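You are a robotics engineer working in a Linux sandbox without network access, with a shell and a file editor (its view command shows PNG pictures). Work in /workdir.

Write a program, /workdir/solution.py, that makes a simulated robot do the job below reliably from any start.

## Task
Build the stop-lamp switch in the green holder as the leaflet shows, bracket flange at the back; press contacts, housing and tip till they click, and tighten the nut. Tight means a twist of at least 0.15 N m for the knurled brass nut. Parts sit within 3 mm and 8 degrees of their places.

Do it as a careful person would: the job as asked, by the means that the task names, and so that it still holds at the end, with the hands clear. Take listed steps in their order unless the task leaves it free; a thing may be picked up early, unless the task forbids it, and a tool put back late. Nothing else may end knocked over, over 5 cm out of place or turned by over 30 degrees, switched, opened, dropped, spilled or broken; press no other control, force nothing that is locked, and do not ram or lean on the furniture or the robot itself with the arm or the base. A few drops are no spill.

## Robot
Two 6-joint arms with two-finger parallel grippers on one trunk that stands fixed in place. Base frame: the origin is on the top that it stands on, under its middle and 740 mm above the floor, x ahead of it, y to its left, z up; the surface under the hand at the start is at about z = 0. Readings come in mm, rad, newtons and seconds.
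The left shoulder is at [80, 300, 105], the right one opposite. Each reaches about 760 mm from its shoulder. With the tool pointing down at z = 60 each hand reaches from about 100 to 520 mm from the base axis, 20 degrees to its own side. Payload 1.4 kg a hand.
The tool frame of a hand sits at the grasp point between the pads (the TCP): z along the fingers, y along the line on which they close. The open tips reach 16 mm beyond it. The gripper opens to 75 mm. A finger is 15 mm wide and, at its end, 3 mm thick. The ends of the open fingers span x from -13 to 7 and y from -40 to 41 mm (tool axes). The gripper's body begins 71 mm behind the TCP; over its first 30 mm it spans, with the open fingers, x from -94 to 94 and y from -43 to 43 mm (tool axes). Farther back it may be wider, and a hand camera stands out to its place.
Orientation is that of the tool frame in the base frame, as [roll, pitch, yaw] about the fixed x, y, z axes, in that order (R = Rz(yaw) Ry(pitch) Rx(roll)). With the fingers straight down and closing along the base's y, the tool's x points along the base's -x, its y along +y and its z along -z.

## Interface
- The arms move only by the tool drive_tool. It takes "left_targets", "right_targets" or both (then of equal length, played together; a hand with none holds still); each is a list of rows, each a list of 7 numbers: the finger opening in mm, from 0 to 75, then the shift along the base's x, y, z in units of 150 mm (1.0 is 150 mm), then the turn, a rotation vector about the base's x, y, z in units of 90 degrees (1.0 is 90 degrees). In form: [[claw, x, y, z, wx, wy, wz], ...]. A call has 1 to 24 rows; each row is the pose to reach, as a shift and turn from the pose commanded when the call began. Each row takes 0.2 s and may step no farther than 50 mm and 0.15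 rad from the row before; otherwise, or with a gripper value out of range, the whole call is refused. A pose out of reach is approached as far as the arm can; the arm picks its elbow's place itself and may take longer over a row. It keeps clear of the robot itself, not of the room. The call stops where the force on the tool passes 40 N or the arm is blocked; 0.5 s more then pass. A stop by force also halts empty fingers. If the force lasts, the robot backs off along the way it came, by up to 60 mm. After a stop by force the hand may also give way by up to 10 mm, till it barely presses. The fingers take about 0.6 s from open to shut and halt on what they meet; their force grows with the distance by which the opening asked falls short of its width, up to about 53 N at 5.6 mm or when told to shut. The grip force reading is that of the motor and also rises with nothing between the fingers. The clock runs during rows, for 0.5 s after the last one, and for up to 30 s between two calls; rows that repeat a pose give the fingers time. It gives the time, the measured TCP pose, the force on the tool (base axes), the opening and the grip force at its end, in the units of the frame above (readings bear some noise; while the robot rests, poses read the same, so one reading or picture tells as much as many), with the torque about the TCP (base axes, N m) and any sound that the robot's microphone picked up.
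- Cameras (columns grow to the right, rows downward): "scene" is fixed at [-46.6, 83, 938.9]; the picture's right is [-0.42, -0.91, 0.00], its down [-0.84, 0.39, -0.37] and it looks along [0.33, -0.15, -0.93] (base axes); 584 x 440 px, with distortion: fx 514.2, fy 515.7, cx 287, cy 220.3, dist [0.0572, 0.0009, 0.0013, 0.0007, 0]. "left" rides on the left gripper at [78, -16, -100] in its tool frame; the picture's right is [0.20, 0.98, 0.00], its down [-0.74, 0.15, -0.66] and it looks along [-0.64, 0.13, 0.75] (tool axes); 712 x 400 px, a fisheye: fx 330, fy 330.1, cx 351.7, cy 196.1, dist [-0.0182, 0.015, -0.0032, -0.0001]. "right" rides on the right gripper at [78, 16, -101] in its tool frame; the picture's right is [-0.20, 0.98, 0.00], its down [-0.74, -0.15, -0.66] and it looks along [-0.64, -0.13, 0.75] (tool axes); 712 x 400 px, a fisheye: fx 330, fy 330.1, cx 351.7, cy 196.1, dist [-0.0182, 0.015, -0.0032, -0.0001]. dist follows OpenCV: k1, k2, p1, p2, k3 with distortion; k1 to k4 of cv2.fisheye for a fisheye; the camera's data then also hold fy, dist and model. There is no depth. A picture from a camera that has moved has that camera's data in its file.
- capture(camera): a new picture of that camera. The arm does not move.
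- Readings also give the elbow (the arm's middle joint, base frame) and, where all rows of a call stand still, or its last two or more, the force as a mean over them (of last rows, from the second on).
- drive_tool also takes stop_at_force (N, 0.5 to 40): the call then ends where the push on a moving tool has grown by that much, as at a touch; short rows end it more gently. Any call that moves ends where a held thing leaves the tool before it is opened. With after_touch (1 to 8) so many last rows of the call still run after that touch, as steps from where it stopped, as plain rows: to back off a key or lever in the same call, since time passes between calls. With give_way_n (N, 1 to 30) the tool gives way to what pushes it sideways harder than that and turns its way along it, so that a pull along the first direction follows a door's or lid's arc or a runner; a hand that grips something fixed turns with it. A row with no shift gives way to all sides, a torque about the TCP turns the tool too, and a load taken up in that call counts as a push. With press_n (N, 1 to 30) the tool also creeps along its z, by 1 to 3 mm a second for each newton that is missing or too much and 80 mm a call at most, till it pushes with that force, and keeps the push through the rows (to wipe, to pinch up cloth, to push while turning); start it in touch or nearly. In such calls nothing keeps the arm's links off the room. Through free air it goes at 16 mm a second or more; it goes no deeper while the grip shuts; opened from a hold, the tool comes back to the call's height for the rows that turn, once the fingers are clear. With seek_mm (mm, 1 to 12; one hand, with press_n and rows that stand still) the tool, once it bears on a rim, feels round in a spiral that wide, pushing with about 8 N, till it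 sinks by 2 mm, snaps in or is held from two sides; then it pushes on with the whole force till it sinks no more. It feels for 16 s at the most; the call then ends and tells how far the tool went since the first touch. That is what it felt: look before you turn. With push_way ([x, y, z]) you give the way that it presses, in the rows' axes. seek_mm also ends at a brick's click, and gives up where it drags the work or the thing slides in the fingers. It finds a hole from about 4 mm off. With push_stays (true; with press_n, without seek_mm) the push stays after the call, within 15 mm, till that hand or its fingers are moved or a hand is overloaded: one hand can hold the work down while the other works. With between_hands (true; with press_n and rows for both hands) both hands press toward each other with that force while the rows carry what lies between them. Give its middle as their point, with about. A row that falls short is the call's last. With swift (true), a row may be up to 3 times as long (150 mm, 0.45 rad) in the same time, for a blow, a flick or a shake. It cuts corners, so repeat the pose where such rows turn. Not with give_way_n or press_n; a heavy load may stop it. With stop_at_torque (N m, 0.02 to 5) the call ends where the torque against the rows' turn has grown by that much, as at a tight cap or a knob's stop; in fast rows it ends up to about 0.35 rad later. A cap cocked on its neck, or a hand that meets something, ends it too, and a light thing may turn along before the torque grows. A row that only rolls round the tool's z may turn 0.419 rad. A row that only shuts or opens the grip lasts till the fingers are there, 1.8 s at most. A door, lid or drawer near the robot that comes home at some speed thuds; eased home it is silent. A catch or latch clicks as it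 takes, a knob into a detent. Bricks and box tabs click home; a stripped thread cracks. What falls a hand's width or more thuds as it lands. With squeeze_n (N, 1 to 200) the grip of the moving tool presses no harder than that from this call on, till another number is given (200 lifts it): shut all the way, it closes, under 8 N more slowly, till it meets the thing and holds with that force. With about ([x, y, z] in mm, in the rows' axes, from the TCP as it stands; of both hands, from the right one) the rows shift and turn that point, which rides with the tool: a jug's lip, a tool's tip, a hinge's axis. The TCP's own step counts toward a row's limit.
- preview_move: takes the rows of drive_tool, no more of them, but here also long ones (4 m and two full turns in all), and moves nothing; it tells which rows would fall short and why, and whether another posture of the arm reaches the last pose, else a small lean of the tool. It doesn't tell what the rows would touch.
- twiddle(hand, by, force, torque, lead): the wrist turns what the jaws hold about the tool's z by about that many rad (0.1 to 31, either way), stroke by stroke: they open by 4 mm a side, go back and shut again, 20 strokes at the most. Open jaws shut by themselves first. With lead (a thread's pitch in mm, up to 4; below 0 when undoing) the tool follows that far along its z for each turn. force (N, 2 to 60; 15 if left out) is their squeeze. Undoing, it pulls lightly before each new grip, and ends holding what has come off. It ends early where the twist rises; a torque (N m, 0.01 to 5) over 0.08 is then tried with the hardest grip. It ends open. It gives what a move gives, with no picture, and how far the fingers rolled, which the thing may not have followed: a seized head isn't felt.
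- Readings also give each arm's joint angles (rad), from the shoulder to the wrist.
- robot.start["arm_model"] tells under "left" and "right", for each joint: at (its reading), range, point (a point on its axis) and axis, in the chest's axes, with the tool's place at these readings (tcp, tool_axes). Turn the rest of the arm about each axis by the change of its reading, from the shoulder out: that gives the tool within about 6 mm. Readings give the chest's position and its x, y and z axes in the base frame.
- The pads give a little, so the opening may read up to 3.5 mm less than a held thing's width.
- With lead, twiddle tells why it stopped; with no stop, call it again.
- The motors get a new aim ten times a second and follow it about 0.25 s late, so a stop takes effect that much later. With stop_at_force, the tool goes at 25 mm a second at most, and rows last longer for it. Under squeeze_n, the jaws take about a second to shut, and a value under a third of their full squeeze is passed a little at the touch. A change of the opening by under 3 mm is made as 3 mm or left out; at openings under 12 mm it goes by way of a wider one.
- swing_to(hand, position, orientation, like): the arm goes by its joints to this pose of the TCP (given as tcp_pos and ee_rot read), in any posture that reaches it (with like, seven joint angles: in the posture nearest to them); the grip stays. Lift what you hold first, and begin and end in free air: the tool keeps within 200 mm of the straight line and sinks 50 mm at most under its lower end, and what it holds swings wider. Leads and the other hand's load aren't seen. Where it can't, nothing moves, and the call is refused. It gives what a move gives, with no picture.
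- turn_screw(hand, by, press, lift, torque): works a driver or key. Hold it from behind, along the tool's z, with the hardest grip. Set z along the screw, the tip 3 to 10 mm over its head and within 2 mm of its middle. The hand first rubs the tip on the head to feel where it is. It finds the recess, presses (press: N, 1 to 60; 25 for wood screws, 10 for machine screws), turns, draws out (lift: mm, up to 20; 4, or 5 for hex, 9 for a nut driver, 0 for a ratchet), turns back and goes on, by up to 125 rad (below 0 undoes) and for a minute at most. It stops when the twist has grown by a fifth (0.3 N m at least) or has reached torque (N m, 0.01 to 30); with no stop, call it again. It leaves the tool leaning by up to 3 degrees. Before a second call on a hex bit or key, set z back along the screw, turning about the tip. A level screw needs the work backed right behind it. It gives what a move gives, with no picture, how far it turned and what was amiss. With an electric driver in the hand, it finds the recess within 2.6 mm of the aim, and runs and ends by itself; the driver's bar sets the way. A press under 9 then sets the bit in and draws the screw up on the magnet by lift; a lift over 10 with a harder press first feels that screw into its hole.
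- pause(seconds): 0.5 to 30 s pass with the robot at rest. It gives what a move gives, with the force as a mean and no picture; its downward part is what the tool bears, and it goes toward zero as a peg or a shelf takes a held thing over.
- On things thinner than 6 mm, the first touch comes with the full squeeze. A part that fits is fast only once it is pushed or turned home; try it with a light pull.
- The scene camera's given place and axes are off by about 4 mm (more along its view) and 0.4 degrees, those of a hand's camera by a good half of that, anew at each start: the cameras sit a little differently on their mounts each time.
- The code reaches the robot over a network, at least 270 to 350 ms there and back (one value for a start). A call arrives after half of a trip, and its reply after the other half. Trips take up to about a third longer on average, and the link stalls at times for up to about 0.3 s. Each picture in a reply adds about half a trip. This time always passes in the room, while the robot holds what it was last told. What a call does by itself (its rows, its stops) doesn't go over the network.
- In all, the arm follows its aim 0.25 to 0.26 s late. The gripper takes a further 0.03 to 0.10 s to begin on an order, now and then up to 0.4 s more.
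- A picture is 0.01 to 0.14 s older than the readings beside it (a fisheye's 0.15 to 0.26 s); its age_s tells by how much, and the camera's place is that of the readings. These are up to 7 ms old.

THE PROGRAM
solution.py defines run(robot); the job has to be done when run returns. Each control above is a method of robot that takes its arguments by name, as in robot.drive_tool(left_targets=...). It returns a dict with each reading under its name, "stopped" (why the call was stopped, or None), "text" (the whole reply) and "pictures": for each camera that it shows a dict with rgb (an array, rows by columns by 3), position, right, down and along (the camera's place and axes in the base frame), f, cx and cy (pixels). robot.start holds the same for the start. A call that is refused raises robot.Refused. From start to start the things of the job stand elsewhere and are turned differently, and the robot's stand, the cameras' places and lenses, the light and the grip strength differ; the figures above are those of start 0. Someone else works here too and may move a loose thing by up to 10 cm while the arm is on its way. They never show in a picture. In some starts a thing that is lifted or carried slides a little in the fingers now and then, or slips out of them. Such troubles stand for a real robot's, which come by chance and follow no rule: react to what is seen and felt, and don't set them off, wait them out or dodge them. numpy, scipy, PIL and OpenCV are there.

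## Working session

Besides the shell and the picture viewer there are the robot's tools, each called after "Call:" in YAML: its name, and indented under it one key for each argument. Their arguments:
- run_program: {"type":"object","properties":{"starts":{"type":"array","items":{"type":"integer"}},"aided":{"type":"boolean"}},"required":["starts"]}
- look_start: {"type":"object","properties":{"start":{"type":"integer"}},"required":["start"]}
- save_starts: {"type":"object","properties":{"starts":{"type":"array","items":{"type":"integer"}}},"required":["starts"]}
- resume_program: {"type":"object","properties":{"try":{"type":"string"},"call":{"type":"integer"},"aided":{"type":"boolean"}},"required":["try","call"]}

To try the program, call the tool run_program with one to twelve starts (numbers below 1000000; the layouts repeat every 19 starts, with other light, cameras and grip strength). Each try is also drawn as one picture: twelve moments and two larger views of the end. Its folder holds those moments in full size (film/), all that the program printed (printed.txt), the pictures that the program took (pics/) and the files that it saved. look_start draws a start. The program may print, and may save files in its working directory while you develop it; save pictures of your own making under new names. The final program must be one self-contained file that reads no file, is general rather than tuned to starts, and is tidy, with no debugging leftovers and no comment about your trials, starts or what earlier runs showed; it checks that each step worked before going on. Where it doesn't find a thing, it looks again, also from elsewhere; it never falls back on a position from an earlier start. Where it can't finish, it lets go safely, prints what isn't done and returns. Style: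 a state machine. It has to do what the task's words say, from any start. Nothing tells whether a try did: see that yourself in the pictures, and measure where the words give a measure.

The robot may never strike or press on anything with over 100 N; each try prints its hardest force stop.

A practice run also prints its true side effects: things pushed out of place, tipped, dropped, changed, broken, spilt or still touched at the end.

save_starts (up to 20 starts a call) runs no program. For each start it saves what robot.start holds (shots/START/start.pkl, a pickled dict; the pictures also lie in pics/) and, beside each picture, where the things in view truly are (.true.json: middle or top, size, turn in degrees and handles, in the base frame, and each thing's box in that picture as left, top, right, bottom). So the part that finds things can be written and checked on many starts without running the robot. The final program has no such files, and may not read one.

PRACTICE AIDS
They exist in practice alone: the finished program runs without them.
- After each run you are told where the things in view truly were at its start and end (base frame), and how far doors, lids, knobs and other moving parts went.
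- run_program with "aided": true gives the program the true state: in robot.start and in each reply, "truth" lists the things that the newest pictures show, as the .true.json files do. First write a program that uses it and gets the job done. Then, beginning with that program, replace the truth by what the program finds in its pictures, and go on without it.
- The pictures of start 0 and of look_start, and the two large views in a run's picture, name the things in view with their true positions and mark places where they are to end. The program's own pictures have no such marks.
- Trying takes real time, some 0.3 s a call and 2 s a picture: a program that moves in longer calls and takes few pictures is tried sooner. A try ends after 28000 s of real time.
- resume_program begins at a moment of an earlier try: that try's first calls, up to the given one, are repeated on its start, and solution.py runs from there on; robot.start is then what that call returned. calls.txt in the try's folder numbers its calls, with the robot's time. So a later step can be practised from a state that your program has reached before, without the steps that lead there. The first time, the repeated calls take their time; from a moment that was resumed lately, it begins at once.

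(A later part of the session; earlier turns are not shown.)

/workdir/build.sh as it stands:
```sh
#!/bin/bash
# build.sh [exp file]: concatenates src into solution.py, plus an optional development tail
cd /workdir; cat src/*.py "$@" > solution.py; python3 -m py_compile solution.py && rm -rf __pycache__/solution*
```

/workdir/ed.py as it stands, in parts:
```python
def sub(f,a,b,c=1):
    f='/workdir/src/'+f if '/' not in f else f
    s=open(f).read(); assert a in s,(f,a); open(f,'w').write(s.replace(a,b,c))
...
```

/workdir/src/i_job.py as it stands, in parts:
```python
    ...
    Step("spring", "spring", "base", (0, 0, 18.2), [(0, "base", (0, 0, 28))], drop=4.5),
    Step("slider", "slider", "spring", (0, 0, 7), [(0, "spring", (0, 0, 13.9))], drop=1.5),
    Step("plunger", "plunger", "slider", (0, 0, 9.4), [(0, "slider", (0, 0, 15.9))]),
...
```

```bash
cd /workdir && cat src/a_geometry.py src/f_find.py
```

```text
"""Builds the stop-lamp switch in the green holder, step by step as on the leaflet.

The right hand assembles. The left hand is a second eye and fetches parts that lie too far
left. The arms' readings are some degrees off, so every pose that matters is measured by
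fitting edge models of the fixtures, the parts and the fingers to the hand cameras' pictures.
Lengths are in mm, angles in rad, and poses are 4 x 4 matrices in the base frame.
"""
import functools
import itertools

import cv2
import numpy as np
from scipy.optimize import least_squares
from scipy.spatial import ConvexHull, cKDTree
from scipy.spatial.transform import Rotation

DEG = np.pi / 180
X, Y, Z = np.eye(3)


# ---------------------------------------------------------------------------- rigid poses

def turn(vector):
    return cv2.Rodrigues(np.asarray(vector, float))[0]


def rotvec(matrix):
    return Rotation.from_matrix(matrix[:3, :3]).as_rotvec()


def pose(position=(0, 0, 0), rotation=None):
    result = np.eye(4)
    result[:3, 3] = position
    if rotation is not None:
        result[:3, :3] = rotation
    return result


def spun(axis, angle):
    return pose(rotation=turn(np.asarray(axis, float) * angle))


def inverse(t):
    return pose(-t[:3, :3].T @ t[:3, 3], t[:3, :3].T)


def carry(t, points):
    return np.asarray(points, float) @ t[:3, :3].T + t[:3, 3]


def shifted(t, shift):
    return pose(t[:3, 3] + shift, t[:3, :3])


def nudged(t, step):
    """The pose shifted by step[:3] and turned about its own origin by step[3:]."""
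    return pose(t[:3, 3] + step[:3], turn(step[3:]) @ t[:3, :3])


def gap(t, reference):
    """The step that nudges reference onto t."""
    return np.r_[t[:3, 3] - reference[:3, 3], rotvec(t[:3, :3] @ reference[:3, :3].T)]


def norm(vector):
    return float(np.linalg.norm(vector))


def unit(vectors):
    vectors = np.asarray(vectors, float)
    return vectors / (np.linalg.norm(vectors, axis=-1, keepdims=True) + 1e-12)


def angle_between(a, b):
    return float(np.arccos(np.clip(unit(a) @ unit(b), -1, 1)))


def heading(vector):
    return float(np.arctan2(vector[1], vector[0]))


def wrap(angle, period=2 * np.pi):
    return (angle + period / 2) % period - period / 2


def turn_onto(a, b):
    """The smallest rotation that takes direction a to direction b."""
    return turn(unit(np.cross(a, b)) * angle_between(a, b))


def stiffness(shift, twist, axes=np.eye(3), pivot=(0, 0, 0)):
    """Inverse covariance of a pose from its spreads along and about axes through a pivot beside it."""
    result, lever = np.zeros((6, 6)), np.eye(6)
    result[:3, :3] = axes @ np.diag(np.ones(3) / np.square(shift)) @ axes.T
    result[3:, 3:] = axes @ np.diag(np.ones(3) / np.square(twist)) @ axes.T
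    lever[:3, 3:] = np.cross(np.eye(3), pivot).T
    return lever.T @ result @ lever


# ---------------------------------------------------------------------------- shapes

class Shape:
    """Convex solids, for hiding and touching, and the edges that a camera sees on them."""

    FACETS = 16

    def __init__(self, spacing=1.2):
        self.spacing = spacing
        self.points = np.zeros((0, 3))
        self.tangents = np.zeros((0, 3))
        self.solids = []
        self.corners = []
        self.tints = []
        self.cones = []
        self.skins = {}
        self.low, self.high = np.full(3, np.inf), np.full(3, -np.inf)

    def line(self, a, b):
        a, b = np.asarray(a, float), np.asarray(b, float)
        count = max(1, int(norm(b - a) / self.spacing - 0.37))
        shares = (np.arange(count) + 1) / (count + 1)
        self.points = np.vstack([self.points, a + shares[:, None] * (b - a)])
        self.tangents = np.vstack([self.tangents, np.tile(unit(b - a), (count, 1))])
        return self

    def path(self, corners):
        for a, b in zip(corners, corners[1:]):
            self.line(a, b)
        return self

    def rim(self, dx, dy, z, at=(0, 0)):
        corners = [(at[0] + i * dx / 2, at[1] + j * dy / 2, z)
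                   for i, j in ((1, 1), (-1, 1), (-1, -1), (1, -1), (1, 1))]
        return self.path(corners)

    def ring(self, diameter, z, at=(0, 0)):
        count = max(12, int(np.pi * diameter / self.spacing + 0.37))
        angles = np.arange(count) * 2 * np.pi / count
        out = np.c_[np.cos(angles), np.sin(angles), np.zeros(count)]
        self.points = np.vstack([self.points, out * diameter / 2 + [at[0], at[1], z]])
        self.tangents = np.vstack([self.tangents, np.cross(Z, out)])
        return self

    def solid(self, corners, tint=None):
        corners = np.asarray(corners, float)
        self.solids.append(np.unique(ConvexHull(corners).equations.round(6), axis=0))
        self.corners.append(corners)
        self.tints.append(tint)
        self.low, self.high = np.minimum(self.low, corners.min(axis=0)), np.maximum(self.high, corners.max(axis=0))
        return self

    def box(self, dx, dy, z0, z1, tint=None, at=(0, 0), rims=(0, 1)):
        feet = [(at[0] + i * dx / 2, at[1] + j * dy / 2) for i in (-1, 1) for j in (-1, 1)]
        for index in rims:
            self.rim(dx, dy, (z0, z1)[index], at)
        if z1 - z0 > 2.5:
            for x, y in feet:
                self.line((x, y, z0), (x, y, z1))
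        return self.solid([(x, y, z) for x, y in feet for z in (z0, z1)], tint)

    def cone(self, d0, d1, z0, z1, tint=None, at=(0, 0), rims=(0, 1)):
        for index in rims:
            self.ring((d0, d1)[index], (z0, z1)[index], at)
        if z1 - z0 > 2.5:
            self.cones.append((np.array(at, float), d0 / 2, d1 / 2, z0, z1))
        angles = np.arange(self.FACETS) * 2 * np.pi / self.FACETS
        return self.solid([(at[0] + d / 2 * np.cos(a), at[1] + d / 2 * np.sin(a), z)
                           for d, z in ((d0, z0), (d1, z1)) for a in angles], tint)

    def edges(self, eye):
        """Edge points and tangents, with the outlines that round solids show to this eye."""
        points, tangents = [self.points], [self.tangents]
        for at, r0, r1, z0, z1 in self.cones:
            way = eye[:2] - at
            reach = (r0 + (r1 - r0) * (eye[2] - z0) / (z1 - z0)) / (norm(way) + 1e-9)
            count = max(2, int((z1 - z0) / self.spacing - 0.37))
            shares = (np.arange(count)[:, None] + 1) / (count + 1)
            for side in (-1, 1):
                angle = heading(way) + side * np.arccos(np.clip(reach, -1, 1))
                out = np.array([np.cos(angle), np.sin(angle)])
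                a, b = np.r_[at + r0 * out, z0], np.r_[at + r1 * out, z1]
                points.append(a + shares * (b - a))
                tangents.append(np.tile(unit(b - a), (count, 1)))
        return np.vstack(points), np.vstack(tangents)

    def first_hits(self, starts, end, grow):
        """For each segment to a common end, the share of the way at which it enters (inf: never)."""
        result = np.full(len(starts), np.inf)
        columns = np.vstack([np.transpose(starts), np.ones(len(starts))])
        for planes in self.solids:
            height = planes @ columns
            climb = (planes @ np.r_[end, 1])[:, None] - height
            share = (grow - height) / np.where(np.abs(climb) < 1e-9, 1e-9, climb)
            enter = np.where(climb <= -1e-9, share, 0).max(axis=0).clip(0)
            leave = np.where(climb > -1e-9, share, 1).min(axis=0).clip(None, 1)
            result = np.minimum(result, np.where(enter < leave, enter, np.inf))
        return result

    def hides(self, points, eye, grow=-0.08):
        return np.isfinite(self.first_hits(points, eye, grow))

    def skin(self, spacing):
        """Points all over the solids' surfaces, about that far apart."""
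        if spacing not in self.skins:
            points = []
            for corners in self.corners:
                for a, b, c in corners[ConvexHull(corners).simplices]:
                    count = int(2 * max(norm(b - a), norm(c - a), norm(c - b)) / spacing) + 1
                    i, j = np.tril_indices(count + 1)
                    points.append(a + (np.outer(i - j, b - a) + np.outer(j, c - a)) / count)
            points = np.vstack(self.corners + points)
            _, first = np.unique(np.floor(points / spacing), axis=0, return_index=True)
            self.skins[spacing] = np.unique(np.vstack(self.corners + [points[first]]), axis=0)
        return self.skins[spacing]

    def coloured(self, tint):
        """For each solid of a colour, the points of the skin that lie on it."""
        skin = self.skin(norm(self.high - self.low) / 16)
        columns = np.vstack([skin.T, np.ones(len(skin))])
        return [skin[(planes @ columns).max(axis=0) < 0.01]
                for planes, own in zip(self.solids, self.tints) if own == tint]

    def distance(self, points):
        """A lower bound of each point's distance from the shape, negative inside it."""
        columns = np.vstack([np.transpose(points), np.ones(len(points))])
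        return np.min([(planes @ columns).max(axis=0) for planes in self.solids], axis=0)


# ---------------------------------------------------------------------------- finding things

def lying_flat(shift, yaw):
    """Firmness of a pose that may slide and turn on the table."""
    return stiffness([shift, shift, 0.05], [0.001, 0.001, yaw])


def blobs(view, tint, height, smallest, largest):
    """Places of the patches of a colour whose area, in mm^2 at that height, is in a range."""
    mask = np.uint8(view.tint(tint) > 0.5)
    _, _, stats, centres = cv2.connectedComponentsWithStats(mask)
    found = []
    for area, pixel in zip(stats[1:, 4], centres[1:]):
        if area >= 3 and view.ray(pixel)[2] < -0.35:
            point = view.at_height(pixel, height)
            if smallest <= area * (norm(point - view.eye) / view.focal[0]) ** 2 <= largest:
                found.append(point)
    return found


def holder_candidates(view):
    """Poses of the holder that the scene picture allows, the likeliest first."""
    fits = []
    for point in blobs(view, "green", 20, 400, 4500):
        if not 120 < point[0] < 520 or abs(point[1]) > 450:
            continue
        place = pose(point * [1, 1, 0])
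        pixel = view.project(place[:3, 3])
        search = Search(view, pixel, 12, span_in(view, HOLDER, place))
        tries = [(*search.peak(search.edge_scores(HOLDER, place @ spun(Z, yaw))), yaw)
                 for yaw in np.arange(-45, 46, 5) * DEG]
        score, shift, yaw = max(tries, key=lambda t: t[0])
        start = pose(view.at_height(pixel + shift, 0), turn(Z * yaw))
        fit = fit_thing([view], HOLDER, start, lying_flat(5, 0.1), reaches=NARROW)
        fits.append((score + fit.agreement, fit.pose))
    return sorted(fits, key=lambda f: -f[0])


def register(bench, view, names=("holder", "rack", "stand"), rough=False):
    """Fits a hand camera's pose to the fixtures in its picture; False if they don't show."""
    others = [thing for name, thing in bench.things.items() if name not in names] + bench.loads()
    fixtures = [bench.things[name] for name in names if name in bench.things]
    counts = [len(view.seen_edges(*thing, others)[0]) * (norm(thing[1][:3, 3] - view.eye) < 330)
              for thing in fixtures]
    if sum(counts) < 70 and not rough:
        return False
    clearest = fixtures[int(np.argmax(counts))]
    fixtures = [thing for thing, count in zip(fixtures, counts) if count or rough]
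    prior, fits = view.pose, []
    for depth, radius in ((0, 56), (-7, 56), (7, 56)) if rough else ((0, 0), (0, 16), (-3, 16), (3, 16)):
        view.pose = shifted(prior, depth * unit(clearest[1][:3, 3] - prior[:3, 3]))
        if radius:
            aim_camera(view, *clearest, radius, np.arange(-8, 9, 2) * DEG if rough else (0,))
        firmness = stiffness(12, 0.06) if rough else stiffness(2, 0.01)
        fits.append(fit_camera(view, fixtures, firmness, others, prior=None if rough else prior))
        if fits[-1].agreement > 0.78:
            break
    fit = max(fits, key=lambda f: f.agreement)
    view.registered = fit.agreement > 0.55 and fit.count > 70
    view.pose = fit.pose if view.registered else prior
    if fit.agreement < 0.72 or norm(gap(fit.pose, prior)[:3]) > 2.2: note("register", view.arm.side, len(fits), round(fit.agreement, 2), fit.count, show(gap(fit.pose, prior)))  # dev
    if view.registered:
        view.arm.learn(view, fit.information)
    return view.registered


def colour_of(bench, view, kind, name):
    """Where a picture has the kind's colour, where it is open, and where known things have it too."""
    known = [thing for key, thing in bench.things.items() if key != name]
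    opened = np.float32(1 - (cv2.dilate(view.mask(view.hands()), np.ones((7, 7), np.uint8)) | view.blind))
    alike = view.mask(known, tint=kind.tint) | view.mask([t for t in known if t[0].tints[0] is None])
    if kind.tint == "white":
        alike |= view.mask(known, tint="grey")
    alike = np.float32(cv2.dilate(alike, np.ones((3, 3), np.uint8)))
    return view.tint(kind.tint) * opened * (1 - alike), opened, alike


def seeds(bench, view, kind, name):
    """Places, at the height of the kind's middle, where a picture shows a patch that may be it."""
    colour = colour_of(bench, view, kind, name)[0]
    mask = cv2.morphologyEx(np.uint8(colour > 0.45), cv2.MORPH_CLOSE, np.ones((3, 3), np.uint8))
    _, _, stats, centres = cv2.connectedComponentsWithStats(mask)
    height, found = carry(kind.rests[0], kind.centre)[2], []
    for area, pixel in zip(stats[1:, 4], centres[1:]):
        if area < 6 or view.ray(pixel)[2] > -0.5:
            continue
        point = view.at_height(pixel, height)
        share = area / (view.scale_at(point) * kind.size) ** 2
        near = -30 < point[0] < bench.holder[0, 3] + 230 and -420 < point[1] - bench.holder[1, 3] < 350
        if 0.035 < share < 1.6 and near and not bench.floor.beyond[bench.floor.cell(point)]:
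            found.append(point)
    return found


def view_merit(view, kind, point):
    """How well a picture shows a thing at a place: large, from above and uncovered."""
    ring = point + kind.size / 2 * np.array([[0, 0, 0], [1, 0, 0], [-1, 0, 0], [0, 1, 0], [0, -1, 0]])
    free = view.shows(view.project(ring), 6) & ~view.hidden(ring, (), 2)
    steep = -unit(point - view.eye)[2]
    return view.scale_at(point) * free[0] * free.mean() ** 3 * min(1, 1.4 * steep) ** 2


class Finder:
    """Tries poses of one thing on the part of a picture around a point."""

    def __init__(self, bench, view, kind, name, point, radius):
        self.bench, self.view, self.kind = bench, view, kind
        self.pixel, scale = view.project(point), view.scale_at(point)
        self.search = Search(view, self.pixel, radius * scale + 2, 0.75 * kind.size * scale + 12)
        colour, opened, self.alike = colour_of(bench, view, kind, name)
        self.colour, self.opened = self.search.cut(colour), self.search.cut(opened * (1 - self.alike))
        self.others = bench.near(point, 90, skip=(name,))

    def fill(self, place):
        return self.search.fill_scores(self.kind.shape, place, self.kind.tint, self.colour, self.opened)

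    def slide(self, place):
        """The best score of a pose slid over its level, and that pose."""
        score, shift = self.search.peak(self.search.edge_scores(self.kind.shape, place) + 0.6 * self.fill(place))
        middle = carry(place, self.kind.centre)
        return score, shifted(place, self.view.at_height(self.view.project(middle) + shift, middle[2]) - middle)

    def judge(self, place, tilt=2 * DEG):
        """Fits a pose to the edges; its score from 0 to 1 and the fitted pose."""
        firmness = stiffness([3, 3, 0.7], [tilt, tilt, 0.15 if self.kind.fold else 0.03 + 0.1 * abs(place[2, 0])])
        fit = fit_thing([self.view], self.kind.shape, place, firmness, self.others, (4, 3, 2.2, 1.6, 1.6))
        shift = np.round(self.view.project(carry(fit.pose, self.kind.centre)) - self.pixel).astype(int)
        shift = shift.clip(-self.search.radius, self.search.radius)
        middle = carry(fit.pose, self.kind.centre)
        centred = shifted(fit.pose, self.view.at_height(self.view.project(middle) - shift, middle[2]) - middle)
        fill = self.fill(centred)[shift[1] + self.search.radius, shift[0] + self.search.radius]
        outline = self.view.mask([(self.kind.shape, fit.pose)])
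        share = 0.45 * (1 - (outline * self.alike).sum() / (outline.sum() + 1))
        return float((0.55 * fit.agreement * min(1, fit.count / 25) + share * fill) / (0.6 + 0.89 * share)), fit.pose

    def best(self, rests, levels=None):
        """The best of all turns of some rests, on the table or on a fixture."""
        tries = []
        for rest in rests:
            height = carry(rest, self.kind.centre)[2]
            for level in self.levels(height) if levels is None else levels:
                foot = self.view.at_height(self.pixel, level + height) - height * Z
                tries += [self.slide(pose(foot, turn(Z * yaw)) @ rest) for yaw in self.kind.yaws(rest)]
        tries.sort(key=lambda t: -t[0])
        return max((self.judge(place) for _, place in tries[:4]), key=lambda t: t[0])

    def levels(self, height):
        levels = {0.0}
        for level in (0, 8, 20):
            top = self.bench.support(self.view.at_height(self.pixel, level + height))
            if abs(top - level) < 7:
                levels.add(round(top, 1))
        return levels


def homes(bench, kind):
    """Poses on the fixtures that are made for a kind of part."""
    rack, stand = (bench.things.get(name, (None, None))[1] for name in ("rack", "stand"))
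    places = {"contact": [(rack, (0, y, 6)) for y in (-42, -4, 4, 42)],
              "plunger": [(rack, (0, y, 14.9)) for y in (-37.3, 37.3)],
              "washer": [(stand, (0, -32.3, 17))] + [(stand, (0, y, 4.9)) for y in (-12, -4, 4, 11)],
              "bracket": [(stand, (0, 31.6, 28))]}
    return [shifted(fixture, fixture[:3, :3] @ point) for key, entries in places.items() if KINDS[key] is kind
            for fixture, point in entries if fixture is not None]


def clusters(bench, views, kind, name):
    """One point for each place where the pictures show the kind's colour."""
    points = [(view_merit(view, kind, point), point) for view in views for point in seeds(bench, view, kind, name)]
    kept = []
    for merit, point in sorted(points, key=lambda p: -p[0]):
        if merit > 0.3 and all(norm(point - other) > 4 + 0.25 * kind.size for other in kept):
            kept.append(point)
    return kept


def sighting(bench, views, kind, name, point, rests, levels=None):
    """The thing's best pose near a point, scored in the two pictures that show it best."""
    ranked = sorted(views, key=lambda view: -view_merit(view, kind, point))[:2]
    ranked = [view for view in ranked if view_merit(view, kind, point) > 0.3]
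    if not ranked:
        return 0.0, None
    score, place = Finder(bench, ranked[0], kind, name, point, 3 + 0.25 * kind.size).best(rests, levels)
    if len(ranked) > 1 and score > 0.25:
        finder = Finder(bench, ranked[1], kind, name, carry(place, kind.centre), 2.5)
        score = 0.6 * score + 0.4 * finder.judge(finder.slide(place)[1])[0]
    return score, place


def candidates(bench, views, kind, name, rests, levels=None):
    return [sighting(bench, views, kind, name, point, rests, levels) for point in clusters(bench, views, kind, name)]


def locate_fixture(bench, views, name):
    """The pose of the rack or the stand that best fits all pictures of it, or None."""
    kind, fits = KINDS[name], []
    for score, place in sorted(candidates(bench, views, kind, name, [pose()], [0.0]), key=lambda f: -f[0])[:4]:
        if score > 0.5:
            place = pose(place[:3, 3] * [1, 1, 0], turn(Z * heading(place[:3, 0])))
            near = [view for view in views if view.registered and view_merit(view, kind, place[:3, 3]) > 0.4]
            fits.append(fit_thing(near, kind.shape, place, lying_flat(4, 0.05), bench.near(place[:3, 3], 150)))
    note("fixture", name, [(round(f.agreement, 2), f.count, show_pose(bench, f.pose)) for f in fits])  # dev
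    fit = max(fits, key=lambda f: f.agreement, default=None)
    return fit.pose if fit is not None and fit.agreement > 0.45 else None


def locate(bench, views, kind, name, any_rest=False):
    """Searches the pictures for a part; its pose, or None."""
    twins = [place[:3, 3] for key, (shape, place) in bench.things.items() if key != name and shape is kind.shape]

    def ranked(found):
        return sorted((f for f in found if f[0] > 0 and all(norm(f[1][:3, 3] - twin) > 8 for twin in twins)),
                      key=lambda f: -f[0])

    found = ranked(sighting(bench, views, kind, name, carry(home, kind.centre), [pose()], [home[2, 3]])
                   for home in homes(bench, kind))
    if not found or found[0][0] < 0.68:
        rests = [rest for rest in kind.rests if steadiness(kind, rest) > 0.09] if any_rest else kind.rests[:1]
        found = ranked(found + candidates(bench, views, kind, name, rests))
    note("locate", name, len(found), [(round(s, 2), show_pose(bench, p)) for s, p in found[:3]])  # dev
    return found[0][1] if found and found[0][0] > 0.55 else None
```

```bash
cd /workdir && cat src/b_vision.py; cat dev.py; cat ed.py; cat lg
```

```text
# ---------------------------------------------------------------------------- pictures

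def band(values, low, high, soft):
    return (np.minimum(values - low, high - values) / soft + 0.5).clip(0, 1)


def tint_maps(rgb):
    """For each colour of the bench, how surely each pixel has it."""
    logs = np.log(rgb + 4)
    red, blue = logs[..., 0] - logs[..., 1], logs[..., 2] - logs[..., 1]
    table = band(red, -0.9, -0.36, 0.08) * band(blue, 0.06, 0.34, 0.06) * band(logs[..., 1], 3.5, 9, 0.3)
    level = np.median(logs[..., 1][table > 0.5]) if (table > 0.5).any() else 4.9
    bright = logs.max(axis=2) - level
    plain = band(red, -0.33, 0.25, 0.1) * band(blue, -0.28, 0.28, 0.1)
    maps = {"table": table,
            "green": band(red, -2, -0.2, 0.1) * band(blue, -2, -0.08, 0.1),
            "blue": band(blue, 0.42, 9, 0.1) * band(bright, -1.5, 9, 0.3),
            "yellow": band(red, -0.14, 0.55, 0.1) * band(blue, -9, -0.2, 0.1) * band(bright, -1.7, 9, 0.3),
            "red": band(red, 0.55, 9, 0.15),
            "white": plain * band(bright, -0.45, 9, 0.3),
            "grey": plain * band(bright, -1.1, 9, 0.3),
            "dark": np.maximum(band(red, -0.7, 0.3, 0.1) * band(blue, -0.25, 0.4, 0.1), bright < -1.6)
            * band(bright, -9, -0.75, 0.5)}
    return {name: np.uint8(255 * image) for name, image in maps.items()}


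@functools.lru_cache(maxsize=4)
def smoothed(view):
    return cv2.GaussianBlur(view.rgb.astype(np.float32), (0, 0), 0.6)


class View:
    """One picture with its lens, its camera's pose and the things that may hide others."""

    def __init__(self, picture):
        self.rgb = np.ascontiguousarray(picture["rgb"])
        self.focal = np.array([picture["f"], picture.get("fy", picture["f"])])
        self.middle = np.array([picture["cx"], picture["cy"]])
        self.dist = np.asarray(picture.get("dist", np.zeros(5)), float)
        self.fisheye = picture.get("model") == "fisheye"
        axes = np.array([picture[key] for key in ("right", "down", "along")], float).T
        self.pose = pose(picture["position"], Rotation.from_matrix(axes).as_matrix())
        dark = (smoothed(self).max(axis=2) < 14).astype(np.uint8)
        rows, columns = np.indices(dark.shape)
        outer = np.hypot(columns - self.middle[0], rows - self.middle[1]) > 0.95 * self.focal[0]
        self.blind = cv2.dilate(dark * outer, np.ones((9, 9), np.uint8))
        self.hand, self.other_hands = [], []
        self.arm, self.joints, self.registered = None, None, False
        self.tints = tint_maps(smoothed(self))

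    def tint(self, name):
        return self.tints[name] / np.float32(255)

    @property
    def eye(self):
        return self.pose[:3, 3]

    def project(self, points):
        local = (np.asarray(points, float) - self.eye) @ self.pose[:3, :3]
        x, y, z = local[..., 0], local[..., 1], local[..., 2]
        k = self.dist
        if self.fisheye:
            radius = np.hypot(x, y) + 1e-9
            angle = np.arctan2(radius, z).clip(None, 1.6)
            s = angle * angle
            gain = angle * (1 + s * (k[0] + s * (k[1] + s * (k[2] + s * k[3])))) / radius
            a, b = gain * x, gain * y
        else:
            x, y = x / np.maximum(z, 1), y / np.maximum(z, 1)
            s = x * x + y * y
            gain = 1 + s * (k[0] + s * (k[1] + s * k[4]))
            a = x * gain + 2 * k[2] * x * y + k[3] * (s + 2 * x * x)
            b = y * gain + k[2] * (s + 2 * y * y) + 2 * k[3] * x * y
        return np.stack([a, b], axis=-1) * self.focal + self.middle

    def ray(self, pixel):
        lens = np.array([[self.focal[0], 0, self.middle[0]], [0, self.focal[1], self.middle[1]],
                         [0, 0, 1]])
        pixels = np.asarray(pixel, float).reshape(-1, 1, 2)
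        undo = cv2.fisheye.undistortPoints if self.fisheye else cv2.undistortPoints
        flat = undo(pixels, lens, self.dist).reshape(-1, 2)
        rays = unit(np.c_[flat, np.ones(len(flat))]) @ self.pose[:3, :3].T
        return rays.reshape(np.shape(pixel)[:-1] + (3,))

    def at_height(self, pixel, height):
        ray = self.ray(pixel)
        return self.eye + ray * ((height - self.eye[2]) / ray[..., 2:])

    def shows(self, pixels, margin=4):
        rows, columns = self.blind.shape
        inside = ((pixels > margin) & (pixels < [columns - 1 - margin, rows - 1 - margin])).all(-1)
        cells = np.where(inside[..., None], pixels, 0).round().astype(int)
        return inside & (self.blind[cells[..., 1], cells[..., 0]] == 0)

    def hidden(self, points, others, grow=0.8):
        """Which points the hands or the other things cover."""
        result = np.zeros(len(points), bool)
        for shape, place in self.hands() + list(others):
            back = inverse(place)
            result |= shape.hides(carry(back, points), carry(back, self.eye), grow)
        return result

    def mask(self, things, corner=(0, 0), size=None, tint=None):
        """The pixels that things cover, or only their solids of one colour."""
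        image = np.zeros(self.blind.shape if size is None else (size, size), np.uint8)
        for shape, place in things:
            for corners, own in zip(shape.corners, shape.tints):
                world = carry(place, corners)
                world = world[(world - self.eye) @ self.pose[:3, 2] > 0.15 * np.linalg.norm(world - self.eye, axis=1)]
                if len(world) > 2 and tint in (None, own):
                    hull = cv2.convexHull(np.int32((self.project(world) - corner) * 8))
                    cv2.fillConvexPoly(image, hull, 1, shift=3)
        return image

    def hands(self):
        return [(shape, self.pose @ place) for shape, place in self.hand] + self.other_hands

    def scale_at(self, point):
        """Pixels per mm."""
        return self.focal[0] / norm(point - self.eye)

    def seen_edges(self, shape, place, others=()):
        """Edge points and tangents of a shape, in its own frame, that this picture shows."""
        eye = carry(inverse(place), self.eye)
        points, tangents = shape.edges(eye)
        keep = ~shape.hides(points, eye) & self.shows(self.project(carry(place, points)))
        points, tangents = points[keep], tangents[keep]
        keep = ~self.hidden(carry(place, points), others)
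        return points[keep], tangents[keep]

    def outline(self, place, points, tangents):
        """Pixels of edge points, the edges' normals there and how little they are shortened."""
        world = carry(place, points)
        pixels = self.project(world)
        along = (self.project(world + 0.1 * tangents @ place[:3, :3].T) - pixels) * 10
        full = self.focal[0] / np.linalg.norm(world - self.eye, axis=1)
        length = np.linalg.norm(along, axis=1) / full
        along = unit(along)
        return pixels, np.c_[-along[:, 1], along[:, 0]], length.clip(0, 1)

    def find_edges(self, pixels, normals, reach):
        """For each pixel, the offset along its normal to the likeliest edge, and its contrast."""
        steps = np.arange(-np.ceil(reach) - 1.5, np.ceil(reach) + 1.6, 0.5)
        line = pixels[:, None] + steps[:, None] * normals[:, None]
        side = np.c_[normals[:, 1], -normals[:, 0]][:, None]
        profile = sum(sample(smoothed(self), line + offset * side) for offset in (-1, 0, 1)) / 3
        slope = np.linalg.norm(profile[:, 2:] - profile[:, :-2], axis=2)
        before, here, after = slope[:, :-2], slope[:, 1:-1], slope[:, 2:]
        places = steps[2:-2]
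        merit = np.sqrt(here) * ((here >= before) & (here > after))
        merit = merit * np.exp(-0.5 * np.square(places / (0.75 * reach)))
        rows, best = np.arange(len(pixels)), merit.argmax(axis=1)
        a, b, c = before[rows, best], here[rows, best], after[rows, best]
        offsets = places[best] + (0.25 * (c - a) / np.maximum(2 * b - a - c, 1e-6)).clip(-.3, .3)
        return offsets, b * (merit[rows, best] > 0)


def sample(image, pixels):
    pixels = np.asarray(pixels, np.float32)
    return cv2.remap(image, pixels[..., 0], pixels[..., 1], cv2.INTER_CUBIC,
                     borderMode=cv2.BORDER_REPLICATE)


def lonely(pixels, normals):
    """Weights that fall for edge points with another, parallel edge right beside them."""
    weights = np.ones(len(pixels))
    a, b = cKDTree(pixels).query_pairs(3.2, output_type="ndarray").T
    across = np.abs(((pixels[a] - pixels[b]) * normals[a]).sum(axis=1))
    close = (np.abs((normals[a] * normals[b]).sum(axis=1)) > 0.9) & (across > 0.5) & (across < 2.4)
    weights[a[close]] = weights[b[close]] = 0.2
    return weights


def edge_terms(view, place, points, tangents, reach):
    """Misfit (px) of each edge point, its weight, and its slope against a move of the point."""
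    pixels, normals, length = view.outline(place, points, tangents)
    offsets, contrast = view.find_edges(pixels, normals, reach)
    world = carry(place, points)
    slopes = np.stack([((view.project(world + 0.05 * axis) - pixels) * normals).sum(axis=1) * 20
                       for axis in (X, Y, Z)], axis=1)
    clear = ((contrast - 3) / 9).clip(0, 1)
    weights = clear * length * lonely(pixels, normals) / (1 + np.square(offsets / (0.3 * reach))) ** 2
    return world, offsets, weights, slopes, clear


class Fit:
    """The outcome of a fit: the pose, what the edges alone tell of it and how well they agree."""

    def __init__(self, place, information, agreement, count):
        self.pose, self.information = place, information
        self.agreement, self.count = agreement, count


EDGE_NOISE = 0.9
WIDE, NARROW = (7, 5, 4, 3, 2.2, 1.6, 1.6), (3, 2.2, 1.6, 1.6)


def solve_pose(start, prior, firmness, gather, reaches):
    """Gauss-Newton steps on the edge terms that gather(pose, reach, afresh) yields."""
    place, information, agreement, count = start, np.zeros((6, 6)), 0.0, 0
    for index, reach in enumerate(reaches):
        terms = gather(place, reach, index % 2 == 0)
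        if not terms:
            break
        world, offsets, weights, slopes, clear = (np.concatenate(t) for t in zip(*terms))
        rows = np.c_[slopes, np.cross(world - place[:3, 3], slopes)]
        scale = 1 / (EDGE_NOISE * max(1, reach / 2)) ** 2
        information = scale * (rows.T * weights) @ rows
        pull = scale * (rows.T * weights) @ offsets - firmness @ gap(place, prior)
        place = nudged(place, np.linalg.solve(information + firmness, pull))
        agreement, count = float(np.mean(clear * (np.abs(offsets) < 0.8))), len(offsets)
    return Fit(place, information, agreement, count)


def fit_thing(views, shape, start, firmness, others=(), reaches=WIDE, prior=None):
    """The pose of a shape in pictures whose cameras' poses are known."""
    seen = []

    def gather(place, reach, afresh):
        if afresh:
            seen[:] = [(view, view.seen_edges(shape, place, others)) for view in views]
        return [edge_terms(view, place, *edges, reach) for view, edges in seen if len(edges[0]) > 3]

    return solve_pose(start, start if prior is None else prior, firmness, gather, reaches)


def fit_camera(view, things, firmness, others=(), reaches=WIDE, prior=None):
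    """Moves a view's camera to where the things of known pose fit its picture."""
    seen = []

    def gather(place, reach, afresh):
        view.pose = place
        if afresh:
            seen[:] = [(at, view.seen_edges(shape, at, [t for t in things if t[1] is not at]
                                            + list(others))) for shape, at in things]
        terms = [edge_terms(view, at, *edges, reach) for at, edges in seen if len(edges[0]) > 3]
        return [(world, offsets, weights, -slopes, clear)
                for world, offsets, weights, slopes, clear in terms]

    fit = solve_pose(view.pose, view.pose if prior is None else prior, firmness, gather, reaches)
    view.pose = fit.pose
    return fit


class Search:
    """Slides a shape's edges and colours over the part of a picture around one pixel."""

    BINS = 12

    def __init__(self, view, pixel, radius, span):
        self.view, self.radius = view, int(radius)
        self.half = self.radius + int(span)
        self.corner = np.round(pixel).astype(int) - self.half
        patch = self.cut(smoothed(view), cv2.BORDER_REPLICATE)
        gx = cv2.Sobel(patch, cv2.CV_32F, 1, 0) / 8
        gy = cv2.Sobel(patch, cv2.CV_32F, 0, 1) / 8
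        xx, xy, yy = (gx * gx).sum(axis=2), (gx * gy).sum(axis=2), (gy * gy).sum(axis=2)
        self.maps = []
        for angle in np.arange(self.BINS) * np.pi / self.BINS:
            c, s = np.cos(angle), np.sin(angle)
            across = np.sqrt(np.abs(c * c * xx + 2 * c * s * xy + s * s * yy))
            along = np.sqrt(np.abs(s * s * xx - 2 * c * s * xy + c * c * yy))
            strength = np.maximum(across - 1.5 * along - 1, 0).astype(np.float32)
            self.maps.append(cv2.GaussianBlur(strength / (strength + 6), (0, 0), 0.9))

    def cut(self, image, border=cv2.BORDER_CONSTANT):
        move = np.float32([[1, 0, -self.corner[0]], [0, 1, -self.corner[1]]])
        return cv2.warpAffine(image, move, (2 * self.half + 1,) * 2, flags=cv2.INTER_NEAREST,
                              borderMode=border)

    def total(self, maps, pixels, weights):
        """The weighted mean of the maps under the pixels, for every shift of them."""
        size = 2 * self.radius + 1
        result = np.zeros((size, size), np.float32)
        cells = np.round(pixels - self.corner).astype(int) - self.radius
        for image, (u, v), weight in zip(maps, cells, weights):
            if 0 <= min(u, v) and max(u, v) + size <= len(image):
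                result += np.float32(weight) * image[v:v + size, u:u + size]
        return result / max(np.sum(weights), 1e-6)

    def edge_scores(self, shape, place, most=160):
        eye = carry(inverse(place), self.view.eye)
        points, tangents = shape.edges(eye)
        seen = np.flatnonzero(~shape.hides(points, eye))
        seen = seen[::1 + len(seen) // most]
        pixels, normals, length = self.view.outline(place, points[seen], tangents[seen])
        bins = np.round(np.arctan2(normals[:, 1], normals[:, 0]) / np.pi * self.BINS).astype(int)
        return self.total([self.maps[b % self.BINS] for b in bins], pixels, length)

    def fill_scores(self, shape, place, tint, colour, open_view):
        """How well a colour fills a shape's outline and ends there, where the view is open."""
        size = 2 * (self.half - self.radius) + 1
        inside = self.view.mask([(shape, place)], self.corner + self.radius, size, tint)
        whole = self.view.mask([(shape, place)], self.corner + self.radius, size)
        width = 2 * int(2 + 0.12 * np.sqrt(whole.sum())) + 1
        around = cv2.dilate(whole, np.ones((width, width), np.uint8)) - whole
        hit, area, spill = (cv2.matchTemplate(image, np.float32(kernel), cv2.TM_CCORR) for image, kernel
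                            in ((colour, inside), (open_view, inside), (colour, around)))
        return hit / (0.8 * area + 0.2 * inside.sum() + 1.5 * spill + 1)

    def peak(self, scores):
        row, column = np.unravel_index(scores.argmax(), scores.shape)
        return float(scores[row, column]), np.array([column, row]) - self.radius


class Probe:
    """Scores many small changes of a thing's pose against one picture at once."""

    def __init__(self, view, kind, place, others, reach):
        self.view, self.origin = view, place[:3, 3]
        search = Search(view, view.project(self.origin), reach * view.scale_at(self.origin),
                        span_in(view, kind.shape, place))
        points, tangents = view.seen_edges(kind.shape, place, others)
        points, tangents = points[::1 + len(points) // 110], tangents[::1 + len(points) // 110]
        _, normals, length = view.outline(place, points, tangents)
        layers = np.round(np.arctan2(normals[:, 1], normals[:, 0]) / np.pi * Search.BINS).astype(int) % Search.BINS
        inner = np.vstack([0.8 * skin + 0.2 * skin.mean(axis=0) for skin in kind.shape.coloured(kind.tint)])
        inner = inner[view.shows(view.project(carry(place, inner))) & ~view.hidden(carry(place, inner), others, 2)]
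        inner = inner[::1 + len(inner) // 50]
        self.levers = np.vstack([points, inner]) @ place[:3, :3].T
        self.layers = np.r_[layers, np.full(len(inner), Search.BINS)]
        self.weights = np.r_[length / (length.sum() + 8), np.full(len(inner), 0.4 / (len(inner) + 8))]
        self.corner, self.count = search.corner, len(points)
        self.sharp = np.array(search.maps + [search.cut(view.tint(kind.tint))])
        self.soft = np.array([cv2.GaussianBlur(image, (0, 0), 1.5) for image in self.sharp])

    def scores(self, steps, soft=False):
        moved = self.levers @ Rotation.from_rotvec(-steps[:, 3:]).as_matrix() + steps[:, None, :3] + self.origin
        cells = (self.view.project(moved) - self.corner).round().astype(int).clip(0, self.sharp.shape[1] - 1)
        return (self.soft if soft else self.sharp)[self.layers, cells[..., 1], cells[..., 0]] @ self.weights


def hunt(views, kind, prior, firmness, others=()):
    """The fit of a thing that may be well off its prior pose: many poses are drawn, the best refined."""
    spread, random = np.linalg.cholesky(np.linalg.inv(firmness)), np.random.default_rng(1)
    probes = [Probe(view, kind, prior, others, 3 * np.abs(spread[:3]).max() + 3) for view in views]
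    draws = np.vstack([np.zeros(6), 1.2 * random.normal(size=(2400, 6))])
    for width in (0.5, 0.25, 0.12, 0):
        scores = sum(probe.scores(draws @ spread.T, width > 0.2) for probe in probes)
        best = draws[np.argsort(0.004 * np.square(draws).sum(axis=1) - scores)[:24]]
        draws = np.vstack([best, np.repeat(best, 40, axis=0) + width * random.normal(size=(960, 6))])
    fits = [fit_thing(views, kind.shape, start, firmness, others, NARROW, prior)
            for start in (prior, nudged(prior, spread @ best[0]))]
    fit = max(fits, key=lambda f: f.agreement - 0.004 * gap(f.pose, prior) @ firmness @ gap(f.pose, prior))
    fit.colour = colour_share(views, kind, fit.pose, others)
    return fit


def colour_share(views, kind, place, others):
    """How much of what the pictures show of a thing at a pose has the thing's colour."""
    inner = carry(place, np.vstack([0.8 * skin + 0.2 * skin.mean(axis=0) for skin in kind.shape.coloured(kind.tint)]))
    values = []
    for view in views:
        pixels = view.project(inner)
        pixels = pixels[view.shows(pixels) & ~view.hidden(inner, others)].round().astype(int)
        values += list(view.tints[kind.tint][pixels[:, 1], pixels[:, 0]] / 255)
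    return float(np.mean(values)) if values else 0.0


def span_in(view, shape, place):
    """How far, in pixels, a shape reaches from its origin's pixel."""
    pixels = view.project(carry(place, np.vstack(shape.corners)))
    return min(np.abs(pixels - view.project(place[:3, 3])).max() * 1.25 + 6, 260)


def aim_camera(view, shape, place, radius, rolls):
    """Turns a view's camera till a shape of known pose lies on its picture."""
    start, target = view.pose, place[:3, 3]
    pixel = view.project(target)
    search = Search(view, pixel, radius, span_in(view, shape, place))
    best = (-1, start)
    for roll in rolls:
        view.pose = nudged(start, np.r_[0, 0, 0, unit(target - view.eye) * roll])
        score, shift = search.peak(search.edge_scores(shape, place))
        swing = turn_onto(view.ray(pixel + shift), target - view.eye)
        best = max(best, (score, pose(view.eye, swing @ view.pose[:3, :3])), key=lambda b: b[0])
    view.pose = best[1]
import glob,pickle,json,sys,time
for f in sorted(glob.glob('/workdir/src/*.py'))+['/workdir/exp/devtail.py']: exec(compile(open(f).read(),f,'exec'))
from tools import grid
Dev.logname='/dev/stdout';Dev.snaps=False
def note(*a): print(*a)
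def truth(n):
    T={}
    for f in glob.glob(f'/workdir/shots/{n%19}/pics/*.true.json'):
        for t in json.load(open(f))['things']: T[t['name'].split()[-1] if 'switch plunger' not in t['name'] else 'x']=t
    return T
def trace(*a): pass
def traces(path):
    f=open(path,'rb');L=[]
    while True:
        try: L.append(pickle.load(f))
        except EOFError: return L
def plot(series,w=1200,h=190,step=5):
    im=np.full((h,w,3),255,np.uint8);lo=min(np.min(s) for s,_ in series);hi=max(np.max(s) for s,_ in series)
    Y=lambda v:h-6-(v-lo)/(hi-lo+1e-9)*(h-12)
    for g in np.arange(np.ceil(lo/step)*step,hi,step): cv2.line(im,(0,int(Y(g))),(w,int(Y(g))),(200,200,200) if g else (120,120,120),1)
    for s,c in series:
        P=np.int32(np.c_[np.linspace(6,w-6,len(s)),Y(np.array(s))]*8);cv2.polylines(im,[P],False,c,1,cv2.LINE_AA,3)
        for p in P: cv2.circle(im,tuple(map(int,p)),14,c,-1,cv2.LINE_AA,3)
    im[-1]=0;return im
def bundle(make, p0, obs, free_pose=(0.6,0.01), it=6, reaches=(3,2.5,2,1.6,1.6,1.6), sd=1.0):
    """obs: list of (views, place, others); fits params of make(params)->Shape (same point count not needed)."""
    p=np.array(p0,float); places=[o[1] for o in obs]
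    for reach in reaches:
        S=make(p); rows=[];rhs=[];n=len(p);N=n+6*len(obs)
        D=[]
        for k in range(n):
            q=p.copy();q[k]+=0.01;D.append(make(q))
        ag=[]
        for j,(views,_,others) in enumerate(obs):
            T=places[j]
            for v in views:
                eye=carry(inverse(T),v.eye);P,Tn=S.edges(eye)
                dP=[]
                for Sk in D:
                    Pk=Sk.edges(eye)[0]
                    if len(Pk)!=len(P): Pk=Pk[cKDTree(Pk).query(P)[1]];dd=(Pk-P)/0.01;dd[np.linalg.norm(dd,axis=1)>2]=0
                    else: dd=(Pk-P)/0.01
                    dP.append(dd)
                keep=~S.hides(P,eye)&v.shows(v.project(carry(T,P)))&~v.hidden(carry(T,P),others)
                if keep.sum()<4: continue
                w,off,wt,sl,cl=edge_terms(v,T,P[keep],Tn[keep],reach)
                R=np.zeros((len(w),N))
                for k in range(n): R[:,k]=((dP[k][keep]@T[:3,:3].T)*sl).sum(1)
                R[:,n+6*j:n+6*j+6]=np.c_[sl,np.cross(w-T[:3,3],sl)]
                s=np.sqrt(wt)/0.6;rows.append(R*s[:,None]);rhs.append(off*s);ag.append(np.mean(cl*(np.abs(off)<.8)))
        A=np.vstack(rows);b=np.concatenate(rhs);H=A.T@A;g=A.T@b
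        H[:n,:n]+=np.eye(n)/sd**2;g[:n]-=(p-p0)/sd**2
        for j in range(len(obs)):
            F=free_pose if isinstance(free_pose,np.ndarray) else stiffness(*free_pose);s=slice(n+6*j,n+6*j+6);H[s,s]+=F;g[s]-=F@gap(places[j],obs[j][1])
        x=np.linalg.solve(H,g);p=p+x[:n];places=[nudged(T,x[n+6*j:n+6*j+6]) for j,T in enumerate(places)]
    print('params',p.round(2),'\n    sd',np.sqrt(np.diag(np.linalg.inv(H))[:n]).round(2),'agree %.2f'%np.mean(ag))
    return p,places
def sub(f,a,b,c=1):
    f='/workdir/src/'+f if '/' not in f else f
    s=open(f).read(); assert a in s,(f,a); open(f,'w').write(s.replace(a,b,c))
def between(f,a,b,new):
    f='/workdir/src/'+f if '/' not in f else f
    s=open(f).read(); i=s.index(a); j=s.index(b,i+1) if b else len(s); open(f,'w').write(s[:i]+new+s[j:])
#!/bin/bash
# lg RUN [start]: log of a run
cat /workdir/runs/$1_start${2:-*}/log.txt | cut -c1-${W:-330}
```

```bash
cd /workdir && cat > p.py <<'E'
from ed import *
sub('i_job.py','"spring", (0, 0, 7), [(0, "spring", (0, 0, 13.9))], drop=1.5)','"spring", (0, 0, 9.4), [(0, "spring", (0, 0, 13.9))], drop=1.0)')
E
python3 p.py; cat > exp/cfg.py <<'E'
resume = "/workdir/runs/013_start0/ck/0409_bracket_next_part.pkl"
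stop = lambda name, state: name == "nut" and state == "release"
E
./build.sh exp/devtail.py; ls runs/013_start0 runs/013_start0/snap | head -80
```

```text
runs/013_start0:
calls.txt
ck
film
film.png
log.txt
pics
printed.txt
snap
solution.py
trace.pkl

runs/013_start0/snap:
0205_spring_take.jpg
0205_spring_take.pkl
0207_spring_take.jpg
0207_spring_take.pkl
0209_spring_take.jpg
0209_spring_take.pkl
0218_spring_take.jpg
0218_spring_take.pkl
0223_spring_align.jpg
0223_spring_align.pkl
0227_spring_insert.jpg
0227_spring_insert.pkl
0240_spring_check.jpg
0240_spring_check.pkl
0244_slider_take.jpg
0244_slider_take.pkl
0246_slider_take.jpg
0246_slider_take.pkl
0248_slider_take.jpg
0248_slider_take.pkl
0252_slider_take.jpg
0252_slider_take.pkl
0257_slider_align.jpg
0257_slider_align.pkl
0261_slider_insert.jpg
0261_slider_insert.pkl
0268_slider_insert.jpg
0268_slider_insert.pkl
0281_slider_check.jpg
0281_slider_check.pkl
0283_plunger_take.jpg
0283_plunger_take.pkl
0285_plunger_take.jpg
0285_plunger_take.pkl
0287_plunger_take.jpg
0287_plunger_take.pkl
0293_plunger_take.jpg
0293_plunger_take.pkl
0298_plunger_align.jpg
0298_plunger_align.pkl
0302_plunger_insert.jpg
0302_plunger_insert.pkl
0317_plunger_check.jpg
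0317_plunger_check.pkl
0319_housing_take.jpg
0319_housing_take.pkl
0321_housing_take.jpg
0321_housing_take.pkl
0323_housing_take.jpg
0323_housing_take.pkl
0328_housing_take.jpg
0328_housing_take.pkl
0332_housing_align.jpg
0332_housing_align.pkl
0336_housing_insert.jpg
0336_housing_insert.pkl
0357_housing_insert.jpg
0357_housing_insert.pkl
0365_housing_insert.jpg
0365_housing_insert.pkl
0384_housing_insert.jpg
0384_housing_insert.pkl
0392_housing_insert.jpg
0392_housing_insert.pkl
0409_housing_check.jpg
0409_housing_check.pkl
```

Call:
resume_program:
  try: "013_start0"
  call: 409

```text
start 0: the program ran to its end; ended at 774 s after 71 calls; force stops 0; side effects: none; picture: runs/014_start0/film.png
truly, at the start (base frame, mm): white terminal base middle [326.0, 42.0, 14.0], turned -48.0 degrees; steel spring middle [312.0, -24.0, 7.0], turned 172.0 degrees; yellow slider middle [349.0, -142.0, 8.0], turned -131.0 degrees; black plunger middle [297.0, -14.0, 20.0], turned -107.0 degrees; pedal bracket middle [216.0, -108.0, 2.0], turned 18.0 degrees; steel washer middle [265.0, -223.0, 6.0], turned -98.0 degrees; blue switch housing middle [300.0, -320.0, 26.0], turned 179.0 degrees; knurled brass nut middle [157.0, -307.0, 5.0], turned -72.0 degrees; red rubber tip middle [428.0, -273.0, 6.0], turned 157.0 degrees; fifth switch plunger middle [405.0, 286.0, 31.0], slid to 0.0 (shut 0.0, open 8.0); white door switch middle [402.0, 287.0, 8.0], turned -20.0 degrees; sixth switch plunger middle [406.0, 225.0, 31.0], slid to 0.0 (shut 0.0, open 8.0); third switch plunger middle [325.0, 286.0, 31.0], slid to 0.0 (shut 0.0, open 8.0); white door switch middle [402.0, 224.0, 8.0], turned 7.0 degrees; white door switch middle [322.0, 287.0, 8.0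], turned -20.0 degrees; fourth switch plunger middle [326.0, 224.0, 31.0], slid to 0.0 (shut 0.0, open 8.0)
truly, at the end (base frame, mm): white terminal base middle [318.0, -80.0, 25.0], turned 90.0 degrees; black plunger middle [318.0, -79.0, 69.0], turned 134.0 degrees; pedal bracket middle [320.0, -79.0, 51.0], turned -90.0 degrees; steel washer middle [265.0, -223.0, 6.0], turned -98.0 degrees; blue switch housing middle [318.0, -80.0, 50.0], turned -90.0 degrees; knurled brass nut middle [157.0, -307.0, 5.0], turned -72.0 degrees; red rubber tip middle [428.0, -273.0, 6.0], turned 157.0 degrees; leaflet middle [569.0, -57.0, 133.0], turned -91.0 degrees; second switch plunger middle [246.0, 224.0, 31.0], slid to 0.0 (shut 0.0, open 8.0); white door switch middle [242.0, 224.0, 8.0], turned 1.0 degrees; fourth switch plunger middle [326.0, 224.0, 31.0], slid to 0.0 (shut 0.0, open 8.0); white door switch middle [322.0, 224.0, 8.0], turned -4.0 degrees; sixth switch plunger middle [406.0, 225.0, 31.0], slid to 0.0 (shut 0.0, open 8.0); white door switch middle [402.0, 224.0, 8.0], turned 7.0 degrees; first switch plunger middle [246.0, 289.0, 31.0], slid to 0.0 (shut 0.0, open 8.0); white door switch middle [242.0, 289.0, 8.0], turned 13.0 degrees
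truly, parts that move: fifth switch plunger slides from 0 (shut) to 8 (open) mm: 0 at the start, 0 to 0 on the way, 0 at the end; sixth switch plunger slides from 0 (shut) to 8 (open) mm: 0 at the start, 0 to 0 on the way, 0 at the end; third switch plunger slides from 0 (shut) to 8 (open) mm: 0 at the start, 0 to 0 on the way, 0 at the end; fourth switch plunger slides from 0 (shut) to 8 (open) mm: 0 at the start, 0 to 0 on the way, 0 at the end; second switch plunger slides from 0 (shut) to 8 (open) mm: 0 at the start, 0 to 0 on the way, 0 at the end; first switch plunger slides from 0 (shut) to 8 (open) mm: 0 at the start, 0 to 0 on the way, 0 at the end
washer: no grip fits
```

```bash
cd /workdir && ./lg 014; ls runs/014_start0/snap/*.jpg runs/014_start0/ck
```

```text
[409] == find bracket t=660 cpu=2
[409] plan 4.12 {right <-99.5 -34.2 8.0 t34 y109> c1.1 lean27 cl-161 w26 o35 d0.0 tip[15.7  0.   0. ]} {right <-0.1 -0.1 60.0 t0 y-0> c1.5 lean8 cl90 w26 o31 d1.5 tip[15.7  0.   0. ]}
[411] sight 0.88 (-0.1 0.3 -0.0 | 0.3 -0.8 -0.8)
[412] take 10.703220864174153 (-1.0 -1.0 0.0 | 0.1 0.1 0.2)
[413] sight 0.83 (-0.2 0.2 -0.0 | 0.0 0.4 0.4)
[414] take 1 (-0.0 -0.4 0.9 | -0.3 -0.0 0.0)
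[415] sight 0.88 (0.1 0.1 -0.1 | 0.3 0.1 0.1)
[420] take 0 (-0.4 0.1 0.3 | 0.1 0.1 0.0)
[421] shut 25.2 26 37.0
[423] weigh 1 0.9 0.91 155 (0.8 0.0 0.1 | 0.6 -0.8 0.7) 25.2
[423] carry {right <-0.1 -0.1 60.0 t0 y-0> c1.5 lean8 cl90 w26 o31 d1.5 tip[15.7  0.   0. ]}
[429] host housing 0.72 400 (-0.1 0.1 0.1 | 0.1 -0.3 0.0)
[429] host plunger 0.74 30 (-0.1 -0.0 0.0 | 0.0 -0.1 0.0)
[429] weigh 2 0.78 0.96 358 (1.0 0.2 -1.8 | -1.4 1.4 -0.1) 25.2
[430] moves 97:1.8,-0.7,1.2
[430] == insert bracket t=703 cpu=5
[433] moves 92:-0.5,-0.6,0.0
[433] host housing 0.75 475 (-0.1 0.2 0.1 | -0.2 -0.1 -0.1)
[433] host plunger 1.0 18 (-0.1 -0.0 -0.0 | 0.0 -0.1 0.0)
[433] weigh 2 0.81 0.86 359 (0.1 0.0 -0.2 | -0.1 0.3 -0.4) 25.2
[445] moves 91:0.6,0.7,0.0 90:0.3,0.4,-0.1 89:0.1,-0.6,-0.1 88:-0.1,-0.3,0.8 87:-0.4,-0.3,0.5 86:-0.6,-0.0,1.3 85:-0.4,-0.3,0.9 84:-0.6,-0.6,0.4 82:0.9,-0.7,1.6 80:0.4,-0.3,1.4
[445] register left 4 0.68 504 (0.2 -0.1 -0.5 | 0.1 0.0 -0.0)
[445] host housing 0.7 386 (-0.0 0.0 -0.1 | -0.1 0.1 0.0)
[445] host plunger 0.47 28 (-0.0 0.0 0.0 | -0.1 -0.0 -0.0)
[445] weigh 2 0.86 0.9 344 (-0.1 0.0 0.1 | -0.0 0.3 0.0) 25.2
[458] moves 79:0.5,-0.4,0.3 78:-0.8,0.3,-0.3 77:0.6,-0.3,0.5 76:0.2,0.1,0.6 75:-0.3,0.5,0.3 74:-0.6,0.1,-0.1 73:-0.5,-0.3,-0.4 72:-0.5,0.3,-2.1 68:-0.5,-0.4,-2.4 66:-0.9,0.1,-2.2 65:-1.5,-0.5,-2.3 63:-0.3,-0.3,-2.1 62:-0.3,-0.3,-0.9(6N)
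[458] sunk to (-0.3 -0.3 0.6 | -0.0 -0.3 -0.1)
[462] register left 4 0.71 504 (0.1 0.1 -0.1 | 0.0 -0.1 -0.0)
[462] check 0.91 0.97 161 (0.6 0.3 0.1 | 0.1 -0.6 0.5) <-0.0 0.7 60.3 t1 y0>
[462] == find washer t=744 cpu=7
[480] locate washer 15 [(0.59, '<-27.6 -3.8 11.7 t90 y103>'), (0.58, '<-159.4 -227.9 0.0 t0 y-0>'), (0.54, '<-31.5 -1.4 11.7 t91 y89>')]
[480] == recover washer t=774 cpu=89
[480] == finish washer t=774 cpu=89
runs/014_start0/snap/0411_bracket_take.jpg
runs/014_start0/snap/0413_bracket_take.jpg
runs/014_start0/snap/0415_bracket_take.jpg
runs/014_start0/snap/0423_bracket_take.jpg
runs/014_start0/snap/0429_bracket_align.jpg
runs/014_start0/snap/0433_bracket_insert.jpg
runs/014_start0/snap/0445_bracket_insert.jpg
runs/014_start0/snap/0462_bracket_check.jpg

runs/014_start0/ck:
0409_bracket_find.pkl
0409_bracket_next_part.pkl
0409_bracket_plan.pkl
0409_bracket_take.pkl
0423_bracket_align.pkl
0423_bracket_carry.pkl
0430_bracket_insert.pkl
0458_bracket_release.pkl
0460_bracket_check.pkl
0462_washer_find.pkl
0462_washer_next_part.pkl
0480_washer_finish.pkl
0480_washer_plan.pkl
0480_washer_recover.pkl
```

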